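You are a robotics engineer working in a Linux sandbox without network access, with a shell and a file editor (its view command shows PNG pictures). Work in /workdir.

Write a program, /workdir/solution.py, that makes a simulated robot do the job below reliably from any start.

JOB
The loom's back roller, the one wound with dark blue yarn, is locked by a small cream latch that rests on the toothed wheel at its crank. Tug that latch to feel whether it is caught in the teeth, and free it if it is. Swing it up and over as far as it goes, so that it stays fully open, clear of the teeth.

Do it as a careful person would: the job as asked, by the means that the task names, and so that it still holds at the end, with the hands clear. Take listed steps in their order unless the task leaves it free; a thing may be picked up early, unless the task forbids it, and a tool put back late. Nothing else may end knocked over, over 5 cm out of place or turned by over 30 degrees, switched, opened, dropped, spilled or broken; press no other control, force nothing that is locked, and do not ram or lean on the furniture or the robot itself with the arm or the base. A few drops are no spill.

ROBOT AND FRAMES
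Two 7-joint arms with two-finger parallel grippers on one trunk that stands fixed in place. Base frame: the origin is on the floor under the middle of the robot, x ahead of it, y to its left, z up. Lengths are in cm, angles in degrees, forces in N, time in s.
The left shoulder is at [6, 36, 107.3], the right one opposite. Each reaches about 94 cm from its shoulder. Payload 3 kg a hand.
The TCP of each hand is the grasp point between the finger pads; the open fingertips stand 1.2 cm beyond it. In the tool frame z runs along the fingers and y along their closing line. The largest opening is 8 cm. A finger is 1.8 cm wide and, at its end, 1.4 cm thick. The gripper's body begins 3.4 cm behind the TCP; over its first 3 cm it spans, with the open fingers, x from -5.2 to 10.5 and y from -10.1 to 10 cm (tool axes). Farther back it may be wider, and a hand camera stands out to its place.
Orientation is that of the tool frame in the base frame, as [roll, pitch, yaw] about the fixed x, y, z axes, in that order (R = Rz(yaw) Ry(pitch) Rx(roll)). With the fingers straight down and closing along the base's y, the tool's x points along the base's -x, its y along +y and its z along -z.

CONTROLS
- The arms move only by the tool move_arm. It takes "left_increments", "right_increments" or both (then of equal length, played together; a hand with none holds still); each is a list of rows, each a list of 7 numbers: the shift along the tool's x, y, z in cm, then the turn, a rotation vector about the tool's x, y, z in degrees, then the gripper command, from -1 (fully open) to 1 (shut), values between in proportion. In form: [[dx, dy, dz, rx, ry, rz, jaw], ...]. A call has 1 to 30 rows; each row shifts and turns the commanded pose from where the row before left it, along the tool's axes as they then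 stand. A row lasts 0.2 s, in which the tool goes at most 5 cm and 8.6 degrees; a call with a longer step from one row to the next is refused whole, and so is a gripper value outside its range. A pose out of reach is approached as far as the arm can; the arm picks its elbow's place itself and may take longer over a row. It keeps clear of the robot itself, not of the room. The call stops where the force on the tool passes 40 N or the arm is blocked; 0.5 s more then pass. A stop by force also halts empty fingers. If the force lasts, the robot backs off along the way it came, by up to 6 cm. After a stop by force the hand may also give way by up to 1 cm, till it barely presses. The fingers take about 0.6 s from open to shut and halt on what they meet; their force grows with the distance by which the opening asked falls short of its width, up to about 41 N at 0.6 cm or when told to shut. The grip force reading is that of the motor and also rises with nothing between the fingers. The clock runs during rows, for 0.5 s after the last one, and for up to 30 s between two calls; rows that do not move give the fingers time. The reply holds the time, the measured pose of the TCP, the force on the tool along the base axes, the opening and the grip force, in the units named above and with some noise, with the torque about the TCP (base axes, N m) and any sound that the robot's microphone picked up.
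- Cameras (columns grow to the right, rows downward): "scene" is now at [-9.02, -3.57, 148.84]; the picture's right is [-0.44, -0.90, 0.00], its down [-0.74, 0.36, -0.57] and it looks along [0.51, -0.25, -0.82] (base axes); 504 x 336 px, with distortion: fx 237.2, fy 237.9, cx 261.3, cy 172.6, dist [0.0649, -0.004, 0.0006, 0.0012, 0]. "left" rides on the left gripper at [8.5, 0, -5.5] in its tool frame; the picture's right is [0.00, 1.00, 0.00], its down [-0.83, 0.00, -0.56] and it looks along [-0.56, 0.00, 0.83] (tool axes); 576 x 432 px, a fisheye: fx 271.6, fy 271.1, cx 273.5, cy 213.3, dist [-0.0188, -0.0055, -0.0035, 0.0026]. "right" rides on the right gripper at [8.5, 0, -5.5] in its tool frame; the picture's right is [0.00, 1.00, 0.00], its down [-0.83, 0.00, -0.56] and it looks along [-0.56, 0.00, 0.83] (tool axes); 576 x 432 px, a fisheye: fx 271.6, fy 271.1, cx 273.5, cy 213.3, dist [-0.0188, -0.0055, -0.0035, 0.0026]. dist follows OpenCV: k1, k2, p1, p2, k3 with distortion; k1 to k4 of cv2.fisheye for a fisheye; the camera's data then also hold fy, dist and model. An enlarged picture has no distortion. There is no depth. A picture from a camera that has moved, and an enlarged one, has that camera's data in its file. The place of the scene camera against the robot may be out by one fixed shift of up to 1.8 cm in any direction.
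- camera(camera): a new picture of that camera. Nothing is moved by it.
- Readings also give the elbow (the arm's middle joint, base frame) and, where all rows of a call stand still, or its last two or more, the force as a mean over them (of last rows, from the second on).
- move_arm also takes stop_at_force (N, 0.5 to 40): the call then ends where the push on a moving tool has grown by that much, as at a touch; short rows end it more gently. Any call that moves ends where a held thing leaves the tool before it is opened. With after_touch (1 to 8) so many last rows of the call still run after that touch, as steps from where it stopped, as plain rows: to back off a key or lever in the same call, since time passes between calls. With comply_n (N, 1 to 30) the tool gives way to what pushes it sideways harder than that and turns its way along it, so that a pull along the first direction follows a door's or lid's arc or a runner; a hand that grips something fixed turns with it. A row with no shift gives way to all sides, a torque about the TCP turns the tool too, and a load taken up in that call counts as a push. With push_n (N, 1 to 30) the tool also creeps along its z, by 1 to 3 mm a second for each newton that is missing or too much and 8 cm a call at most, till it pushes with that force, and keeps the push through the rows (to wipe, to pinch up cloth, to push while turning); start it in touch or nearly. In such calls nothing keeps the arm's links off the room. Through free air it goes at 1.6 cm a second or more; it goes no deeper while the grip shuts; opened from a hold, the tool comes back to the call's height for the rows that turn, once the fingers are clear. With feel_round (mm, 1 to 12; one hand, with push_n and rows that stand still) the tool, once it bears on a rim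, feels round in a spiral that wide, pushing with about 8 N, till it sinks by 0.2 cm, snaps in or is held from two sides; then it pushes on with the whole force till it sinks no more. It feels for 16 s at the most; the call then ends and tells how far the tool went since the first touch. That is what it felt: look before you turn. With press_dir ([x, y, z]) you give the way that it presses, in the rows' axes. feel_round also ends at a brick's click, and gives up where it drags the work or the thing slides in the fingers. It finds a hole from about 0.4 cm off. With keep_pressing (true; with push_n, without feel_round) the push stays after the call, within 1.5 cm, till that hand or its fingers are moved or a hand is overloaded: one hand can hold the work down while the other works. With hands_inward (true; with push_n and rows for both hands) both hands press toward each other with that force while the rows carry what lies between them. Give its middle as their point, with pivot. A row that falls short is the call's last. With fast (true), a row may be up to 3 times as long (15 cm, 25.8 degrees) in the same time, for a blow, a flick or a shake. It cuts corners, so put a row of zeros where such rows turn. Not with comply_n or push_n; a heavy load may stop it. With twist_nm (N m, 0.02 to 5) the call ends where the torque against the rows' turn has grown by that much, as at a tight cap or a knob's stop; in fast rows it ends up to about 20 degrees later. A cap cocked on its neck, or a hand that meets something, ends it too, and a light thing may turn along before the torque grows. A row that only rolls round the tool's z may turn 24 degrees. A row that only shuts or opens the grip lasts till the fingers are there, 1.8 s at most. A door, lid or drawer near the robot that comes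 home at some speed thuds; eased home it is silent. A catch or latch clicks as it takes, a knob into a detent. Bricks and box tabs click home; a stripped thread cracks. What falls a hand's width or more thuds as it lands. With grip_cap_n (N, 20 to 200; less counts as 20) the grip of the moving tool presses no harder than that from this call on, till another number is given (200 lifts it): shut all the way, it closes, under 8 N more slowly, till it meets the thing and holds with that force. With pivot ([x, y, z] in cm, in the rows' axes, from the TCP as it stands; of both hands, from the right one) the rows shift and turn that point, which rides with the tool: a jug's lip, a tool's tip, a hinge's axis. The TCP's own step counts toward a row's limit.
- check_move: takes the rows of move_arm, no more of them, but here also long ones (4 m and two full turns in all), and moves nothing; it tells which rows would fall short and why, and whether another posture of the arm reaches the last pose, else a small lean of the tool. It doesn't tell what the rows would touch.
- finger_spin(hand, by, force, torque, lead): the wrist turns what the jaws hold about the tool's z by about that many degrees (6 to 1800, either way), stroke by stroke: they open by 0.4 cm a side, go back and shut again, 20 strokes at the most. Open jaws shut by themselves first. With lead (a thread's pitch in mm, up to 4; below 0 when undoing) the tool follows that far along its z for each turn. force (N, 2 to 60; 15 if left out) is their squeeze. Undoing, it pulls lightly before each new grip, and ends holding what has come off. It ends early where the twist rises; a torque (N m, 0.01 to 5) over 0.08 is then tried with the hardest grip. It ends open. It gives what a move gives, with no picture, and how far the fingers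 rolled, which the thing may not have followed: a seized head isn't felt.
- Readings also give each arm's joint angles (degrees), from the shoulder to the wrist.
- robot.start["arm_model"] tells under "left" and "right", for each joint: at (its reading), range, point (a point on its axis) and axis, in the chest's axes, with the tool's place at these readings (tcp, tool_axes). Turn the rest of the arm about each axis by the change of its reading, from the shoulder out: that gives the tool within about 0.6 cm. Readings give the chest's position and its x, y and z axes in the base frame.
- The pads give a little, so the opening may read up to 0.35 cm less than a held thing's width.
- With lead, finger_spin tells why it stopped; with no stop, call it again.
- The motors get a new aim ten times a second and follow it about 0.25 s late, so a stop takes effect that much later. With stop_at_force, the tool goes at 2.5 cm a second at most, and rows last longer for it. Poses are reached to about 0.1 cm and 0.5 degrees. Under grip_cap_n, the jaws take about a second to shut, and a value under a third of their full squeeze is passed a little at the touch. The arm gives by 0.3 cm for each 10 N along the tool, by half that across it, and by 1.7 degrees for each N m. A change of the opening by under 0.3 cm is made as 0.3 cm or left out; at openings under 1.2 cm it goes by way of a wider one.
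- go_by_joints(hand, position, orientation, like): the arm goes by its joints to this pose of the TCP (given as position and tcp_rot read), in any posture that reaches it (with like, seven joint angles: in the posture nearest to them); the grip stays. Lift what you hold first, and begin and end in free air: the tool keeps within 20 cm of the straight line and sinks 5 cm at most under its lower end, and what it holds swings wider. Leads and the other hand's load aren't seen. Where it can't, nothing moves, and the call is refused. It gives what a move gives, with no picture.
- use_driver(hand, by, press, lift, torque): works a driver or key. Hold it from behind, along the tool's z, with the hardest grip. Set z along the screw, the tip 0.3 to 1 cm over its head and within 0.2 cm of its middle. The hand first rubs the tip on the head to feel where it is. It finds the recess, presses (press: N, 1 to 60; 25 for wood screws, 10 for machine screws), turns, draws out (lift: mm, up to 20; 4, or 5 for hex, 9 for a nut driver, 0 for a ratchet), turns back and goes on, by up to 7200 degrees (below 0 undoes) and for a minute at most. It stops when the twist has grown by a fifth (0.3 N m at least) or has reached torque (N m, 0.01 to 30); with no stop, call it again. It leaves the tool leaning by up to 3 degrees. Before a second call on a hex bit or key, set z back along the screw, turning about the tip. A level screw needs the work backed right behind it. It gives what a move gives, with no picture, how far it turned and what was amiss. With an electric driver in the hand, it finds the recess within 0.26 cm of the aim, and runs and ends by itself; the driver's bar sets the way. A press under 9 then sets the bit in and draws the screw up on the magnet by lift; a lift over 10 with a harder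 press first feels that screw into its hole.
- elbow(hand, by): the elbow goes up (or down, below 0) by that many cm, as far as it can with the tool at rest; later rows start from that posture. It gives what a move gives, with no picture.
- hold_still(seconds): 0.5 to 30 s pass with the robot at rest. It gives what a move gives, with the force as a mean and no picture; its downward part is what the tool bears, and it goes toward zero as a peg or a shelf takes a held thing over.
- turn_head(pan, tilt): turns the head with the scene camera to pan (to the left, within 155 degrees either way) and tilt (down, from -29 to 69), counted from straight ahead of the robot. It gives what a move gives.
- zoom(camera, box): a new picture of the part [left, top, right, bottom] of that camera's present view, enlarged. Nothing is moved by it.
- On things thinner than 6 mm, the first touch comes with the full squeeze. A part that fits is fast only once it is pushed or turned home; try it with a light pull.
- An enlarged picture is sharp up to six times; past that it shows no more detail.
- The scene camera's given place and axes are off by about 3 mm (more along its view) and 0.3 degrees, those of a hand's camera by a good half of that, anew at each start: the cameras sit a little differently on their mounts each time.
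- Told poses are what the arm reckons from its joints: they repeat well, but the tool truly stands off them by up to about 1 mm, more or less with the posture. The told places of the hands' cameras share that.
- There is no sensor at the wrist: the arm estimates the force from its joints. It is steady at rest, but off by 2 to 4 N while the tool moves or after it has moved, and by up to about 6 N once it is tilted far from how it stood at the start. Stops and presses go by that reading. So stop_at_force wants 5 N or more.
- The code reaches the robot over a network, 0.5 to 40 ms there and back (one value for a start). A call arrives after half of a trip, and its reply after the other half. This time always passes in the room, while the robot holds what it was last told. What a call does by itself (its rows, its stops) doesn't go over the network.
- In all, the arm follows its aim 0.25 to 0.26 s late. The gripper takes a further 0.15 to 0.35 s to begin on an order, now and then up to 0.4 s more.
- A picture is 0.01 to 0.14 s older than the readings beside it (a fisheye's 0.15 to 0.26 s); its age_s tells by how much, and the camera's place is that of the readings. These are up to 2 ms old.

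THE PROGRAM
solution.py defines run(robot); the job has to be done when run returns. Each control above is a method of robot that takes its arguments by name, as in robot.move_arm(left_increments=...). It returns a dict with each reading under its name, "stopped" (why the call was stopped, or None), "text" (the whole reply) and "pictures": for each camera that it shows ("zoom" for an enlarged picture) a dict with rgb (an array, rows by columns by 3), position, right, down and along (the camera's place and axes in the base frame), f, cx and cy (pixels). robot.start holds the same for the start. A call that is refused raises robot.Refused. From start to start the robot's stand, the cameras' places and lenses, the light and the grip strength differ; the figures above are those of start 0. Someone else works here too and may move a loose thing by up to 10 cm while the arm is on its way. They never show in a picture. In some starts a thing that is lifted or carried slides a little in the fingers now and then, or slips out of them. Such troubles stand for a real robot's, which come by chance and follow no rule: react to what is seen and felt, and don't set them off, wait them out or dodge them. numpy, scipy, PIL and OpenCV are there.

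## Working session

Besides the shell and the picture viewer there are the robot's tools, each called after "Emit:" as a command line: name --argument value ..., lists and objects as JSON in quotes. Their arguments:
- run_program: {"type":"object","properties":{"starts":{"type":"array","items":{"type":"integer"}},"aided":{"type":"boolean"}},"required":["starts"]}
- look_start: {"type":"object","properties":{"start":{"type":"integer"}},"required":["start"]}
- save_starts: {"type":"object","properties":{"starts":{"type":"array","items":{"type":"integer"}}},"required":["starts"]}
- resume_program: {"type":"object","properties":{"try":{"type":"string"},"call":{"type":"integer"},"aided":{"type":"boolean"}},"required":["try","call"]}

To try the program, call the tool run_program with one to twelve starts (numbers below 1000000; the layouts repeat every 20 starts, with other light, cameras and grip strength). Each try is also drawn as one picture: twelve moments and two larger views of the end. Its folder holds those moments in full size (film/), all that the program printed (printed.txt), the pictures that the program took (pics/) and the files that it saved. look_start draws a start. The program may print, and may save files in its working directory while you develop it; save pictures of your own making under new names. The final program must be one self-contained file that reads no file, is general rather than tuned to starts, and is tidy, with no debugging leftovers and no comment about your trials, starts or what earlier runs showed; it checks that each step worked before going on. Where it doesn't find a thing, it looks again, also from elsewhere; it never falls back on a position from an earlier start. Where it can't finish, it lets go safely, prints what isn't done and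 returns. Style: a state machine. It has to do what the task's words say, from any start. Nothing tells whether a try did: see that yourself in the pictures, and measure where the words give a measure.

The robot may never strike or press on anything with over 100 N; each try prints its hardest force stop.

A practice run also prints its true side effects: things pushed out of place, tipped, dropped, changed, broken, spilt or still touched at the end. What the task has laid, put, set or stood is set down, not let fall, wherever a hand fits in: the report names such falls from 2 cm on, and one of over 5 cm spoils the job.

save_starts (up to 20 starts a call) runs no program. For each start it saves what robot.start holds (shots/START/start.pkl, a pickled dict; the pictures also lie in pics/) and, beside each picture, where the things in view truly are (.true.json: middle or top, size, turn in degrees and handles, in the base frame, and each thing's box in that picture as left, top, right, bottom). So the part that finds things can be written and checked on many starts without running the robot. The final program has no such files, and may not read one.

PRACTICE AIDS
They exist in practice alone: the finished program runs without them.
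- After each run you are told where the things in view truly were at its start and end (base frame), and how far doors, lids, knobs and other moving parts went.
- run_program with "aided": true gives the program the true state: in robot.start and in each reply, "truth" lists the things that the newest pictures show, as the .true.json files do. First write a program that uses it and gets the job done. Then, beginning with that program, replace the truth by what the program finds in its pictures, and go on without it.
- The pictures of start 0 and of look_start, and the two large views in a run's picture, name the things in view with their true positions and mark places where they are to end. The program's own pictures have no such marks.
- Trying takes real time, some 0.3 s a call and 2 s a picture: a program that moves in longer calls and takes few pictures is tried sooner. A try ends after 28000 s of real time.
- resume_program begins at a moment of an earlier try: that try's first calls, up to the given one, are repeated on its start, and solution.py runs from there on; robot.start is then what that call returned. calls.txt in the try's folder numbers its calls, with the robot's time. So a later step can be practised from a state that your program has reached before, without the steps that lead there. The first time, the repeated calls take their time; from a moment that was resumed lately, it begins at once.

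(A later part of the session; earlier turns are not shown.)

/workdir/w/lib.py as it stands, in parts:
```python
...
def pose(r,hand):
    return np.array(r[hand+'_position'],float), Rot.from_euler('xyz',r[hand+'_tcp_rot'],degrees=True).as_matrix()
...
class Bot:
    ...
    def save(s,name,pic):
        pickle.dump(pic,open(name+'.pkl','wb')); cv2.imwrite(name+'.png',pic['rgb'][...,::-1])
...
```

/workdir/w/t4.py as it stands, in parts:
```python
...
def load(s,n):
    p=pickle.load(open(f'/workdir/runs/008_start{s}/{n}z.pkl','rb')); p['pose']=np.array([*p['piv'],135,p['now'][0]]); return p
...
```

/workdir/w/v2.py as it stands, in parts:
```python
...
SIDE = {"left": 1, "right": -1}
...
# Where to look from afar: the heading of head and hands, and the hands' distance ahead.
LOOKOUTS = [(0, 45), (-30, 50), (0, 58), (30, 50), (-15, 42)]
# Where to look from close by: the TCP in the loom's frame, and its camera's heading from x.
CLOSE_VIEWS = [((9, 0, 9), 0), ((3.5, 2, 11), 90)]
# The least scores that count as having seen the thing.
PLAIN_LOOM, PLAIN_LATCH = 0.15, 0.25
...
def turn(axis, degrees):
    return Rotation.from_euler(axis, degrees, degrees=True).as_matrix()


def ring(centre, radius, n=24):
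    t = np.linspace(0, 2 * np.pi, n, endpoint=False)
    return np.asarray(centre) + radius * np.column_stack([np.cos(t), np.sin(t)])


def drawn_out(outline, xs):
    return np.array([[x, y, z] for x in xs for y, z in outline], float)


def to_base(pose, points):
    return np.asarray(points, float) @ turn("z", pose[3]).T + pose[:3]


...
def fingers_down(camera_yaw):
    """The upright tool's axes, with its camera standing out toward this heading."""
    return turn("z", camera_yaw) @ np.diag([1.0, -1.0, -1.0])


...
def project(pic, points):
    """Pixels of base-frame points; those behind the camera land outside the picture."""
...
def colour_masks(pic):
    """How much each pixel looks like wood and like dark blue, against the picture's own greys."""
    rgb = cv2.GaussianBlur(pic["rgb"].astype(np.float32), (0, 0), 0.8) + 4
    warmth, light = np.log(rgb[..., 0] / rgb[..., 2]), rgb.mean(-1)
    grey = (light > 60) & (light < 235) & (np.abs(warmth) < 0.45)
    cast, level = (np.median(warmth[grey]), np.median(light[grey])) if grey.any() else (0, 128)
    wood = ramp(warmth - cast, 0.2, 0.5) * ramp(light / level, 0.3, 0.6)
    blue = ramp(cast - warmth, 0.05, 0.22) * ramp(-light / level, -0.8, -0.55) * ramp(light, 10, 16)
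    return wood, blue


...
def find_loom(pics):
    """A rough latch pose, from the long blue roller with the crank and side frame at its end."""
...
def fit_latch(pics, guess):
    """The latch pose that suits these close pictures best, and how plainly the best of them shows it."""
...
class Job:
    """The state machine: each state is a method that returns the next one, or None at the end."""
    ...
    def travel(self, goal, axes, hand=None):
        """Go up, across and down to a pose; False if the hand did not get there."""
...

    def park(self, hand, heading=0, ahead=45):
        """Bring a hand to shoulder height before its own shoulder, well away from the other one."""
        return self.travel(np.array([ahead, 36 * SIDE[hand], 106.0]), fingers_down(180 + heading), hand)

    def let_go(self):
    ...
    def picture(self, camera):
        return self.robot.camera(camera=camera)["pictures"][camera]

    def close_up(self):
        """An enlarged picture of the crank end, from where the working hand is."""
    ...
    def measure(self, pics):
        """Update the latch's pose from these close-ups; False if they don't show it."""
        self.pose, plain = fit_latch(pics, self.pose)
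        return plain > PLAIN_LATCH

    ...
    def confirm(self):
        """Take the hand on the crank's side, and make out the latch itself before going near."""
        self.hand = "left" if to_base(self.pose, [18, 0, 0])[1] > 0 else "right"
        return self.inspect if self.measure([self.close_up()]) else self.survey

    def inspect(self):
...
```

View /workdir/w/view_a.png

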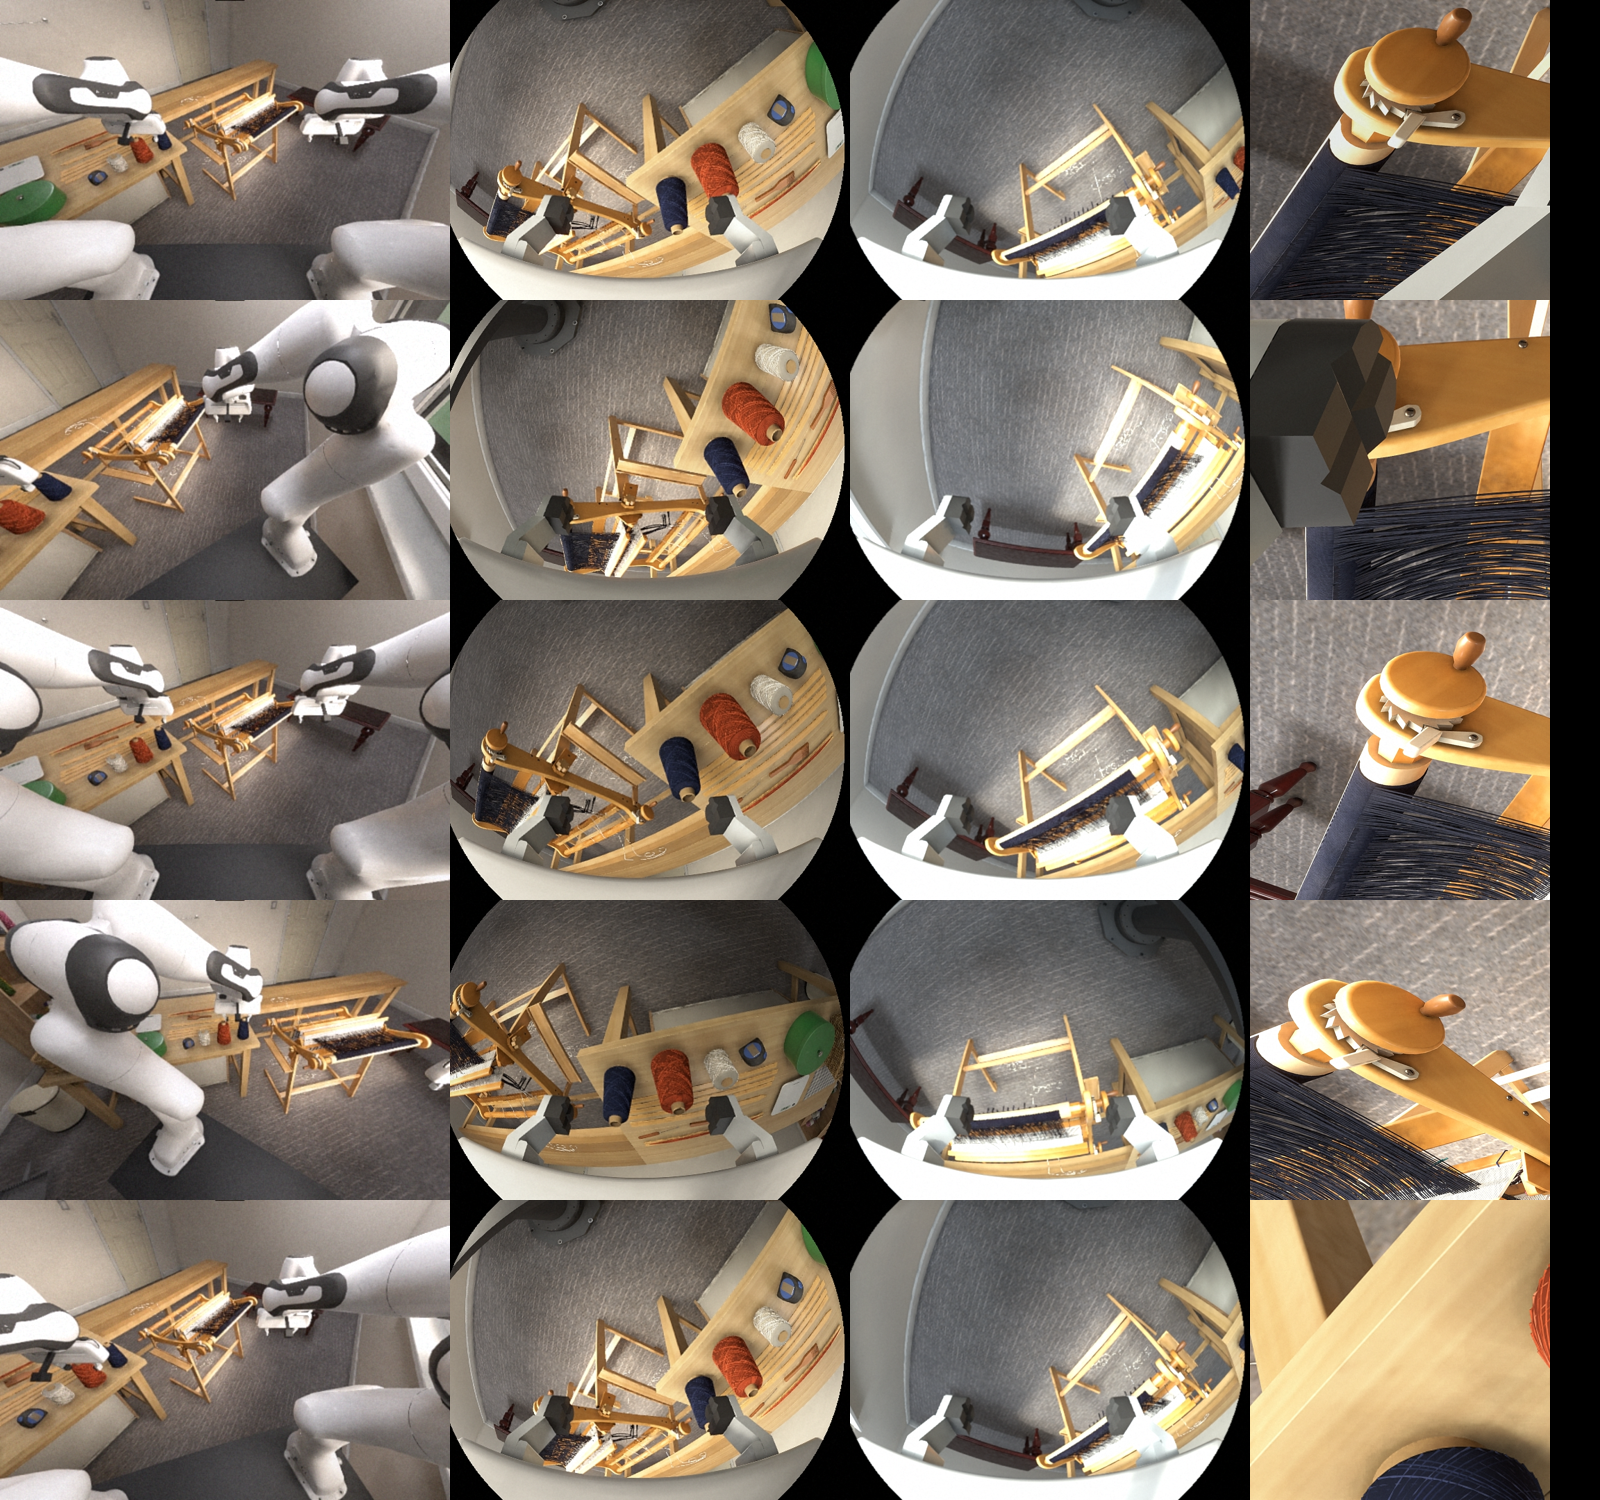

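```bash
cd /workdir && python - <<'EOF'
s=open('w/v2.py').read()
def rep(a,b):
    global s
    assert s.count(a)==1,a
    s=s.replace(a,b)
rep('''LOOKOUTS = [(0, 45), (-30, 50), (0, 58), (30, 50), (-15, 42)]
''','''LOOKOUTS = [(0, 58), (-25, 58), (0, 68), (25, 58)]
''')
rep('''CLOSE_VIEWS = [((9, 0, 9), 0), ((3.5, 2, 11), 90)]
''','''HIGH_VIEW = ((9, 1, 18), 0)
CLOSE_VIEWS = [((9, 0, 9), 0), ((3.5, 2, 11), 90)]
SAFE_HEIGHT = 96                        # the hand stays above this till it has seen the latch
''')
rep('''    def park(self, hand, heading=0, ahead=45):
        """Bring a hand to shoulder height before its own shoulder, well away from the other one."""
        return self.travel(np.array([ahead, 36 * SIDE[hand], 106.0]), fingers_down(180 + heading), hand)
''','''    def park(self, hand, heading=0, ahead=58):
        """Hold a hand before its own shoulder, tipped so that its camera sees over the fingers."""
        axes = fingers_down(180 + heading) @ turn("y", -25)
        return self.travel(np.array([ahead, 34 * SIDE[hand], 108.0]), axes, hand)
''')
rep('''        return self.inspect if self.measure([self.close_up()]) else self.survey
''','''        goal = np.maximum(to_base(self.pose, HIGH_VIEW[0]), [-np.inf, -np.inf, SAFE_HEIGHT])
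        if self.travel(goal, fingers_down(self.pose[3] + HIGH_VIEW[1])) and self.measure([self.close_up()]):
            return self.inspect
        return self.survey
''')
open('w/v2.py','w').write(s)
import sys; sys.path.insert(0,'w'); import v2
print((v2.fingers_down(180)@v2.turn('y',-25)).round(2))
EOF
cat > w/e6.py <<'EOF'


import pickle
def run(robot):
    job = Job(robot); out = []
    for heading, ahead in LOOKOUTS:
        ok = [bool(job.park(h, heading, ahead)) for h in SIDE]
        robot.turn_head(pan=heading, tilt=45)
        pics = [job.picture(c) for c in ("scene", "left", "right")]
        job.pose, plain = find_loom(pics)
        out.append(dict(pics=pics, rough=job.pose, plain=plain, ok=ok, J=job.reading["left_joint angles"]))
    job.pose = out[0]["rough"]; job.hand = "left"
    for h in SIDE: job.park(h)
    zs = []
    for z in (28, 18):
        job.travel(to_base(job.pose, (9, 1, z)), fingers_down(job.pose[3]))
        zs.append(job.close_up())
    out[0]["z"] = zs
    pickle.dump(out, open("look.pkl", "wb"))
EOF
cat w/v2.py w/e6.py > solution.py
```

```text
[[-0.91  0.    0.42]
 [ 0.    1.   -0.  ]
 [-0.42  0.   -0.91]]
```

Emit:
run_program --starts '[56,1091,1063,1089,70,62]'

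```text
start 56: the program ran to its end; ended at 38 s after 32 calls; force stops 0; side effects: none; picture: runs/017_start56/film.png
truly, at the start (base frame, cm): warp beam pawl middle [73.9, -2.6, 80.2], turned to -0.0 degrees (shut 0.0, open 100.0); cone of yarn middle [76.0, 44.9, 80.5], turned -65.0 degrees; cone of yarn middle [65.4, 54.1, 80.5], turned -65.0 degrees
truly, at the end (base frame, cm): warp beam pawl middle [73.9, -2.6, 80.2], turned to -0.0 degrees (shut 0.0, open 100.0); warp bundle middle [95.6, 2.1, 74.4]; warp bundle middle [97.3, 0.0, 74.0]; warp bundle middle [99.2, -1.9, 73.1]; warp bundle middle [99.2, -6.0, 71.4]; warp bundle middle [101.4, -8.2, 71.2]; warp bundle middle [103.5, -10.3, 71.3]; cone of yarn middle [76.0, 44.9, 80.5], turned -65.0 degrees
truly, parts that move: warp beam pawl turns from 0 (shut) to 100 (open) degrees: -0 at the start, -0 to -0 on the way, -0 at the end; warp beam crank turns from 0 (shut) to 360 (open) degrees: -0 at the start, -0 to -0 on the way, -0 at the end

start 1091: the program ran to its end; ended at 39 s after 32 calls; force stops 0; side effects: none; picture: runs/017_start1091/film.png
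truly, at the start (base frame, cm): warp beam pawl middle [73.9, -2.6, 80.2], turned to -0.0 degrees (shut 0.0, open 100.0); cone of yarn middle [76.0, 44.9, 80.5], turned -65.0 degrees; cone of yarn middle [65.4, 54.1, 80.5], turned -65.0 degrees
truly, at the end (base frame, cm): warp beam pawl middle [73.9, -2.6, 80.2], turned to -0.0 degrees (shut 0.0, open 100.0); warp bundle middle [95.6, 2.1, 74.4]; warp bundle middle [97.3, 0.0, 74.0]; warp bundle middle [99.2, -1.9, 73.1]; warp bundle middle [99.2, -6.0, 71.4]; warp bundle middle [101.4, -8.2, 71.2]; warp bundle middle [103.5, -10.3, 71.3]
truly, parts that move: warp beam pawl turns from 0 (shut) to 100 (open) degrees: -0 at the start, -0 to -0 on the way, -0 at the end; warp beam crank turns from 0 (shut) to 360 (open) degrees: -0 at the start, -0 to -0 on the way, -0 at the end

start 1063: the program ran to its end; ended at 39 s after 32 calls; force stops 0; side effects: none; picture: runs/017_start1063/film.png
truly, at the start (base frame, cm): warp beam pawl middle [70.4, -6.2, 80.2], turned to -0.0 degrees (shut 0.0, open 100.0); cone of yarn middle [72.5, 41.4, 80.5], turned -65.0 degrees; cone of yarn middle [61.9, 50.6, 80.5], turned -65.0 degrees
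truly, at the end (base frame, cm): warp beam pawl middle [70.4, -6.2, 80.2], turned to -0.0 degrees (shut 0.0, open 100.0); warp bundle middle [92.1, -1.4, 74.4]; warp bundle middle [93.8, -3.6, 74.0]; warp bundle middle [95.7, -5.5, 73.1]; warp bundle middle [95.6, -9.6, 71.4]; cone of yarn middle [72.5, 41.4, 80.5], turned -65.0 degrees
truly, parts that move: warp beam pawl turns from 0 (shut) to 100 (open) degrees: -0 at the start, -0 to -0 on the way, -0 at the end; warp beam crank turns from 0 (shut) to 360 (open) degrees: -0 at the start, -0 to -0 on the way, -0 at the end

start 1089: the program ran to its end; ended at 39 s after 32 calls; force stops 0; side effects: none; picture: runs/017_start1089/film.png
truly, at the start (base frame, cm): warp beam pawl middle [70.4, -6.2, 80.2], turned to -0.0 degrees (shut 0.0, open 100.0); cone of yarn middle [72.5, 41.4, 80.5], turned -65.0 degrees; cone of yarn middle [61.9, 50.6, 80.5], turned -65.0 degrees; warp beam crank middle [93.0, -32.9, 77.5], turned to -0.0 degrees (shut 0.0, open 360.0)
truly, at the end (base frame, cm): warp beam pawl middle [70.4, -6.2, 80.2], turned to -0.0 degrees (shut 0.0, open 100.0); warp bundle middle [92.1, -1.4, 74.4]; warp bundle middle [93.8, -3.6, 74.0]; warp bundle middle [95.7, -5.5, 73.1]; warp bundle middle [95.6, -9.6, 71.4]; warp bundle middle [97.9, -11.7, 71.2]; cone of yarn middle [72.5, 41.4, 80.5], turned -65.0 degrees; warp bundle middle [99.9, -13.8, 71.3]
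truly, parts that move: warp beam pawl turns from 0 (shut) to 100 (open) degrees: -0 at the start, -0 to -0 on the way, -0 at the end; warp beam crank turns from 0 (shut) to 360 (open) degrees: -0 at the start, -0 to -0 on the way, -0 at the end

start 70: the program ran to its end; ended at 38 s after 32 calls; force stops 0; side effects: none; picture: runs/017_start70/film.png
truly, at the start (base frame, cm): warp beam pawl middle [63.3, 0.9, 80.2], turned to -0.0 degrees (shut 0.0, open 100.0); warp beam crank middle [85.9, -25.8, 77.5], turned to -0.0 degrees (shut 0.0, open 360.0); cone of yarn middle [65.4, 48.4, 80.5], turned -65.0 degrees; cone of yarn middle [54.8, 57.6, 80.5], turned -65.0 degrees; warp bundle middle [88.6, -2.5, 71.4]; warp bundle middle [90.8, -4.6, 71.2]; warp bundle middle [92.9, -6.7, 71.3]; warp bundle middle [86.7, 3.5, 74.0]; warp bundle middle [94.9, -9.0, 71.4]; warp bundle middle [88.6, 1.6, 73.1]; warp bundle middle [85.0, 5.7, 74.4]; rear heddle middle [101.3, -11.8, 75.3], turned 135.0 degrees
truly, at the end (base frame, cm): warp beam pawl middle [63.3, 0.9, 80.2], turned to -0.0 degrees (shut 0.0, open 100.0); warp bundle middle [85.0, 5.7, 74.4]; warp bundle middle [86.7, 3.5, 74.0]; warp bundle middle [88.6, 1.6, 73.1]; warp bundle middle [88.6, -2.5, 71.4]; warp beam crank middle [85.9, -25.8, 77.5], turned to -0.0 degrees (shut 0.0, open 360.0); warp bundle middle [90.8, -4.6, 71.2]
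truly, parts that move: warp beam pawl turns from 0 (shut) to 100 (open) degrees: -0 at the start, -0 to -0 on the way, -0 at the end; warp beam crank turns from 0 (shut) to 360 (open) degrees: -0 at the start, -0 to -0 on the way, -0 at the end

start 62: the program ran to its end; ended at 39 s after 32 calls; force stops 0; side effects: none; picture: runs/017_start62/film.png
truly, at the start (base frame, cm): warp beam pawl middle [66.8, -2.6, 80.2], turned to -0.0 degrees (shut 0.0, open 100.0); cone of yarn middle [68.9, 44.9, 80.5], turned -65.0 degrees; cone of yarn middle [58.3, 54.1, 80.5], turned -65.0 degrees; warp bundle middle [88.6, 2.1, 74.4]
truly, at the end (base frame, cm): warp beam pawl middle [66.8, -2.6, 80.2], turned to -0.0 degrees (shut 0.0, open 100.0); warp bundle middle [88.6, 2.1, 74.4]; warp bundle middle [90.2, 0.0, 74.0]; warp bundle middle [92.2, -1.9, 73.1]; warp bundle middle [92.1, -6.0, 71.4]; warp beam crank middle [89.4, -29.3, 77.5], turned to -0.0 degrees (shut 0.0, open 360.0); warp bundle middle [94.3, -8.2, 71.2]
truly, parts that move: warp beam pawl turns from 0 (shut) to 100 (open) degrees: -0 at the start, -0 to -0 on the way, -0 at the end; warp beam crank turns from 0 (shut) to 360 (open) degrees: -0 at the start, -0 to -0 on the way, -0 at the end
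```

```bash
cd /workdir && cp w/v2.py solution.py && cat > w/t7.py <<'EOF'
import pickle,numpy as np,sys,glob
sys.path.insert(0,'w'); import v2 as S
from PIL import Image
P=np.array([[71.80,-5.135,78.3],[64.73,1.94,78.3],[68.26,-1.60,78.3],[75.34,-1.60,78.3]])
PIV={56:3,1091:3,1063:0,1089:0,70:1,62:2}
np.set_printoptions(precision=1,suppress=True,linewidth=150)
for s,k in PIV.items():
    o=pickle.load(open(f'runs/017_start{s}/look.pkl','rb'))
    e=lambda p:np.r_[(p[:3]-P[k])@S.turn('z',135),p[3]-135,p[4]]
    for i,d in enumerate(o):
        print(s,i,d['ok'],'rough',e(d['rough']),round(d['plain'],2))
    for z in o[0]['z']:
        p,pl=S.fit_latch([z],o[0]['rough']); print('   fine',e(p),pl.round(2))
o=pickle.load(open(f'runs/017_start56/look.pkl','rb'))
W=Image.new('RGB',(1600,1200))
for i,d in enumerate(o):
    x=0
    for p in d['pics']+o[0]['z'][i:i+1]:
        im=Image.fromarray(p['rgb']); im=im.resize((im.size[0]*300//im.size[1],300)); W.paste(im,(x,300*i)); x+=im.size[0]
W.save('w/view_a.png')
EOF
python w/t7.py
```

```text
56 0 [True, True] rough [-1.6 -2.  -0.8 -0.9  0. ] 0.51
56 1 [True, True] rough [-1.4 -1.8 -0.5 -1.4  0. ] 0.46
56 2 [True, True] rough [-0.1 -0.8  0.4 -0.6  0. ] 0.54
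56 3 [True, True] rough [-5.3 -4.6 -3.6  0.   0. ] 0.36
   fine [-0.4  0.1 -0.9 -0.5 -1.9] 0.34
   fine [ 0.1  0.1  0.1  0.2 -0.4] 0.4
1091 0 [True, True] rough [-1.8  0.1  0.1  0.8  0. ] 0.52
1091 1 [True, True] rough [-1.3 -2.4  0.2 -2.5  0. ] 0.44
1091 2 [True, True] rough [ 0.5 -1.4  0.3 -1.5  0. ] 0.53
1091 3 [True, True] rough [ 0.2 -1.3  0.2 -1.7  0. ] 0.39
   fine [-0.4 -0.1 -0.9 -0.2 -2. ] 0.42
   fine [-0.3 -0.1 -0.4 -0.3 -2.1] 0.44
1063 0 [True, True] rough [ 1.5 -1.   1.7 -1.6  0. ] 0.35
1063 1 [True, True] rough [ 1.5 -0.5  0.8 -0.2  0. ] 0.36
1063 2 [True, True] rough [ 0.9 -1.5  1.3 -1.7  0. ] 0.43
1063 3 [True, True] rough [-0.7  0.9  1.2  0.3  0. ] 0.3
   fine [-0.1  0.2 -0.1  0.2 -0.6] 0.36
   fine [-0.1  0.1 -0.  -0.2 -2. ] 0.39
1089 0 [True, True] rough [-0.6 -2.1 -0.6 -2.1  0. ] 0.61
1089 1 [True, True] rough [ 0.9 -1.1  0.2 -1.   0. ] 0.45
1089 2 [True, True] rough [-0.  -1.7 -0.3 -1.8  0. ] 0.68
1089 3 [True, True] rough [-0.8 -2.  -1.4 -0.9  0. ] 0.35
   fine [ 0.1  0.  -0.5 -0.3 -1.6] 0.34
   fine [ 0.4  0.   0.2  0.4 -0.3] 0.36
70 0 [True, True] rough [-0.5  0.1  0.9 -0.1  0. ] 0.82
70 1 [True, True] rough [-0.1 -2.1 -0.4 -2.   0. ] 0.5
70 2 [True, True] rough [ 0.3 -1.4  0.1 -1.6  0. ] 0.58
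70 3 [True, True] rough [-4.  -5.1 -5.9  0.5  0. ] 0.43
   fine [-0.4  0.  -0.8 -0.2 -2. ] 0.39
   fine [-0.2  0.1 -0.5  0.  -0.7] 0.41
62 0 [True, True] rough [0.4 0.7 0.4 1.2 0. ] 0.77
62 1 [True, True] rough [-1.2  0.8  0.7  1.3  0. ] 0.71
62 2 [True, True] rough [-0.1 -0.7  0.2 -0.4  0. ] 0.76
62 3 [True, True] rough [-0.8  1.   1.   0.4  0. ] 0.43
   fine [-0.   0.3  0.1 -0.  -0.2] 0.48
   fine [ 0.   0.2  0.2 -0.1 -0.3] 0.5
```

View /workdir/w/view_a.png

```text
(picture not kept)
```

```bash
cd /workdir && cat > w/t8.py <<'EOF'
import pickle,numpy as np,sys
sys.path.insert(0,'w'); import v2 as S
from PIL import Image
W=Image.new('RGB',(1250,1200))
for j,s in enumerate((1063,1091)):
    d=pickle.load(open(f'runs/017_start{s}/look.pkl','rb'))[0]
    x=0
    for p in d['pics']:
        w,b=S.colour_masks(p)
        for k,a in enumerate((p['rgb'],(np.dstack([w,w*.6,b])*255).astype(np.uint8))):
            im=Image.fromarray(a); im=im.resize((im.size[0]*300//im.size[1],300)); W.paste(im,(x,600*j+300*k))
        x+=im.size[0]
W.save('w/view_a.png')
EOF
python w/t8.py
```

```text
(no output)
```

View /workdir/w/view_a.png

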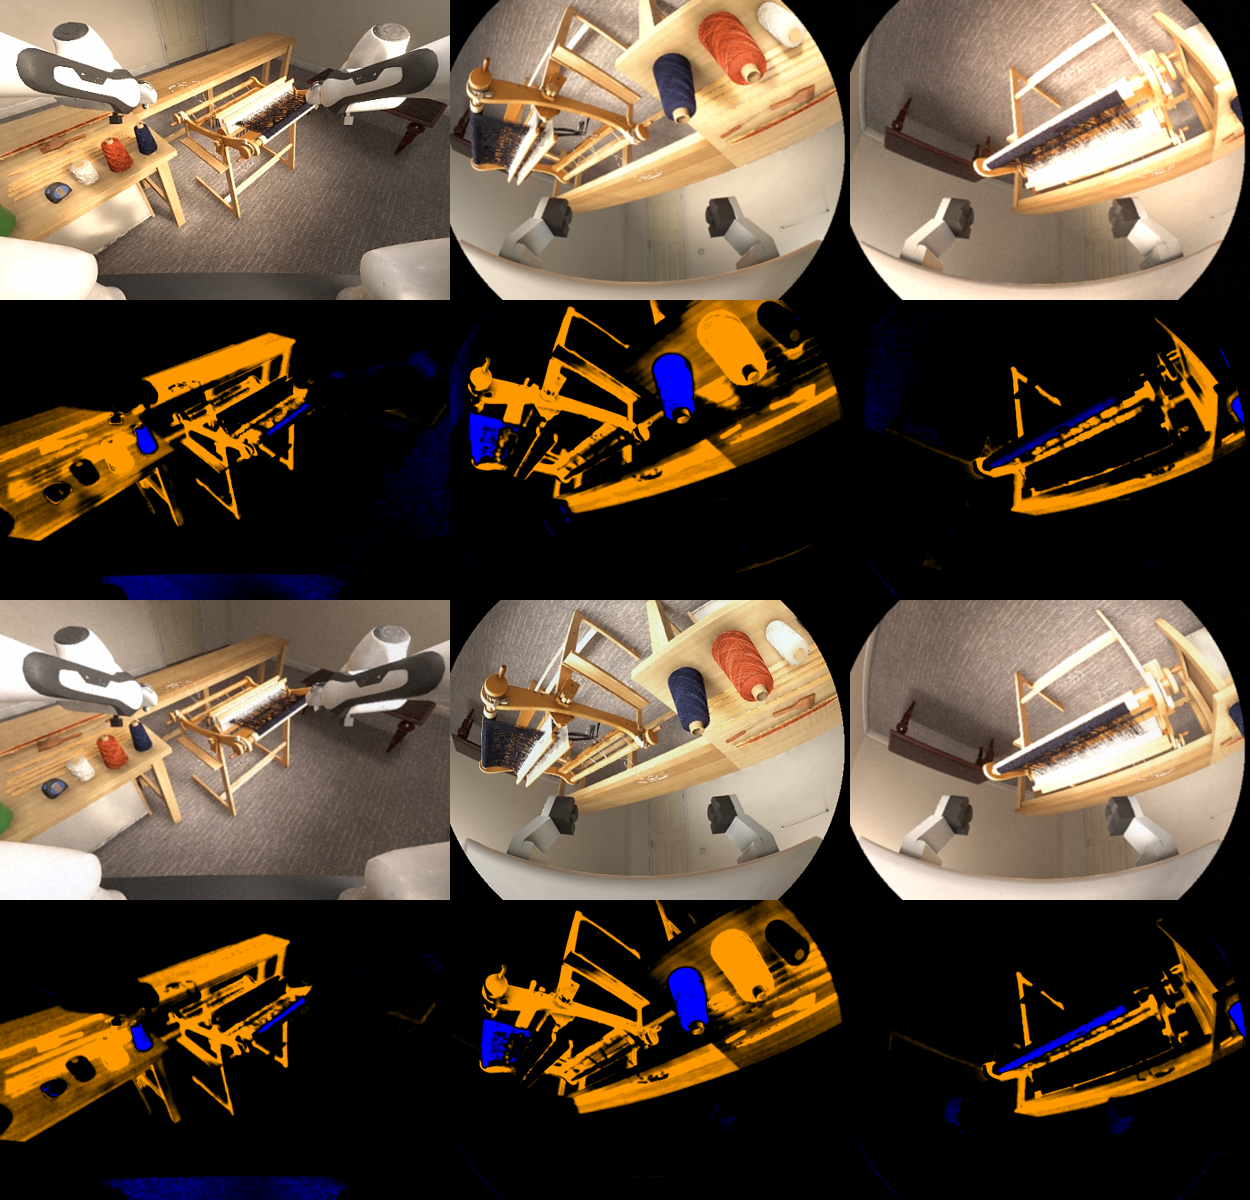

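```bash
cd /workdir && cat > w/t9.py <<'EOF'
import sys,pickle,os,importlib.util
os.environ['OMP_NUM_THREADS']='1'; os.environ['OPENBLAS_NUM_THREADS']='1'
import numpy as np
from multiprocessing import Pool
spec=importlib.util.spec_from_file_location('S',sys.argv[1]); S=importlib.util.module_from_spec(spec); spec.loader.exec_module(S)
P=np.array([[71.80,-5.135,78.3],[64.73,1.94,78.3],[68.26,-1.60,78.3],[75.34,-1.60,78.3]])
PIV={56:3,1091:3,1063:0,1089:0,70:1,62:2}
def one(a):
    s,i=a; piv=P[PIV[s]]
    pics=pickle.load(open(f'runs/017_start{s}/look.pkl','rb'))[i]['pics']
    p,sc=S.find_loom(pics)
    masked=[]
    for pic in pics:
        q=dict(pic); rgb=pic['rgb'].copy()
        pts=S.to_base(np.r_[piv,135],S.drawn_out(S.ring((4.65,-.78),4.5,12),np.arange(-62,-9,1.0)))
        px=S.project(pic,pts).reshape(-1,12,2)
        for a,b in zip(px,px[1:]):
            h=S.cv2.convexHull(np.vstack([a,b]).astype(np.int32)); S.cv2.fillConvexPoly(rgb,h,(150,135,122))
        q['rgb']=rgb; masked.append(q)
    pf,scf=S.find_loom(masked)
    return s,i,np.r_[(p[:3]-piv)@S.turn('z',135),p[3]-135].round(1),round(sc,2),pf[:4].round(0),round(scf,2)
if __name__=='__main__':
    for r in Pool(2).map(one,[(s,i) for i in range(3) for s in PIV]): print(*r)
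EOF
python w/t9.py w/v2.py; sed 's/ramp(cast - warmth, 0.05, 0.22) \* ramp(-light \/ level, -0.8, -0.55)/ramp(cast - warmth, 0.05, 0.2) * ramp(-light \/ level, -1.0, -0.7)/; s/wood = ramp(warmth - cast, 0.2, 0.5)/wood = ramp(warmth - cast, 0.12, 0.42)/' w/v2.py > w/v2b.py; diff w/v2.py w/v2b.py; python w/t9.py w/v2b.py
```

```text
56 0 [-1.6 -2.  -0.8 -0.9] 0.51 [ 78.  47.  49. 210.] 0.23
1091 0 [-1.8  0.1  0.1  0.8] 0.52 [100.  82.  75.  61.] 0.14
1063 0 [ 1.5 -1.   1.7 -1.6] 0.35 [ 63.  52.  73. 169.] 0.14
1089 0 [-0.6 -2.1 -0.6 -2.1] 0.61 [ 72.  42.  49. 209.] 0.22
70 0 [-0.5  0.1  0.9 -0.1] 0.82 [ 75.   5.  73. 130.] 0.13
62 0 [0.4 0.7 0.4 1.2] 0.77 [ 69.  43.  52. 214.] 0.17
56 1 [-1.4 -1.8 -0.5 -1.4] 0.46 [ 88.  -0.  73. 128.] 0.16
1091 1 [-1.3 -2.4  0.2 -2.5] 0.44 [ 88.   1.  73. 128.] 0.14
1063 1 [ 1.5 -0.5  0.8 -0.2] 0.36 [ 85.  -3.  72. 126.] 0.13
1089 1 [ 0.9 -1.1  0.2 -1. ] 0.45 [109.  33.  64. 344.] 0.11
70 1 [-0.1 -2.1 -0.4 -2. ] 0.5 [ 78.   5.  71. 127.] 0.16
62 1 [-1.2  0.8  0.7  1.3] 0.71 [ 76.  -3.  72. 134.] 0.17
56 2 [-0.1 -0.8  0.4 -0.6] 0.54 [ 83.  -1.  73. 133.] 0.18
1091 2 [ 0.5 -1.4  0.3 -1.5] 0.53 [ 85.   1.  74. 131.] 0.17
1063 2 [ 0.9 -1.5  1.3 -1.7] 0.43 [ 80.  -2.  75. 131.] 0.16
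1089 2 [-0.  -1.7 -0.3 -1.8] 0.68 [ 84.  -0.  72. 125.] 0.13
70 2 [ 0.3 -1.4  0.1 -1.6] 0.58 [ 72.   5.  77. 135.] 0.15
62 2 [-0.1 -0.7  0.2 -0.4] 0.76 [ 75.  -3.  75. 136.] 0.16
117,118c117,118
<     wood = ramp(warmth - cast, 0.2, 0.5) * ramp(light / level, 0.3, 0.6)
<     blue = ramp(cast - warmth, 0.05, 0.22) * ramp(-light / level, -0.8, -0.55) * ramp(light, 10, 16)
---
>     wood = ramp(warmth - cast, 0.12, 0.42) * ramp(light / level, 0.3, 0.6)
>     blue = ramp(cast - warmth, 0.05, 0.2) * ramp(-light / level, -1.0, -0.7) * ramp(light, 10, 16)
56 0 [-1.4  0.1  0.4  0.5] 0.56 [ 77.  46.  49. 210.] 0.26
1091 0 [-1.8  0.1  0.2  0.8] 0.61 [100.  82.  76.  62.] 0.17
1063 0 [ 1.6 -0.5  0.9 -1. ] 0.47 [ 62.  51.  74. 169.] 0.15
1089 0 [-1.1  0.8  0.5  1. ] 0.64 [ 72.  42.  49. 209.] 0.25
70 0 [-0.5  0.1  0.9 -0.2] 0.85 [ 71.  49.  50. 223.] 0.14
62 0 [-1.   0.8  0.8  0.9] 0.79 [ 69.  45.  48. 213.] 0.21
56 1 [-1.3 -1.7 -0.5 -1.4] 0.51 [ 88.   0.  73. 128.] 0.18
1091 1 [-1.4 -2.1 -0.  -2.8] 0.54 [ 84.   4.  75. 129.] 0.15
1063 1 [ 1.4 -0.6  0.8 -0.8] 0.49 [ 85.  -2.  71. 127.] 0.14
1089 1 [ 0.8 -1.2  0.2 -1.2] 0.5 [ 72.  42.  49. 186.] 0.13
70 1 [-0.4 -2.5 -0.3 -3.7] 0.54 [ 78.   5.  71. 127.] 0.17
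62 1 [-1.2  0.8  0.7  1.3] 0.72 [ 76.  -3.  72. 134.] 0.19
56 2 [ 0.  -0.6  0.4 -0.2] 0.58 [ 76.  45.  49. 209.] 0.21
1091 2 [ 0.5 -1.3  0.3 -1.6] 0.61 [ 85.   1.  74. 131.] 0.19
1063 2 [ 0.8 -1.6  1.2 -2.2] 0.55 [ 80.  -2.  75. 131.] 0.18
1089 2 [-0.1 -1.7 -0.2 -1.9] 0.72 [ 84.  -0.  72. 125.] 0.15
70 2 [-1.2 -1.1 -0.1 -1. ] 0.61 [ 73.   5.  77. 135.] 0.16
62 2 [-0.1 -0.7  0.2 -0.5] 0.78 [ 74.  -3.  74. 136.] 0.18
```

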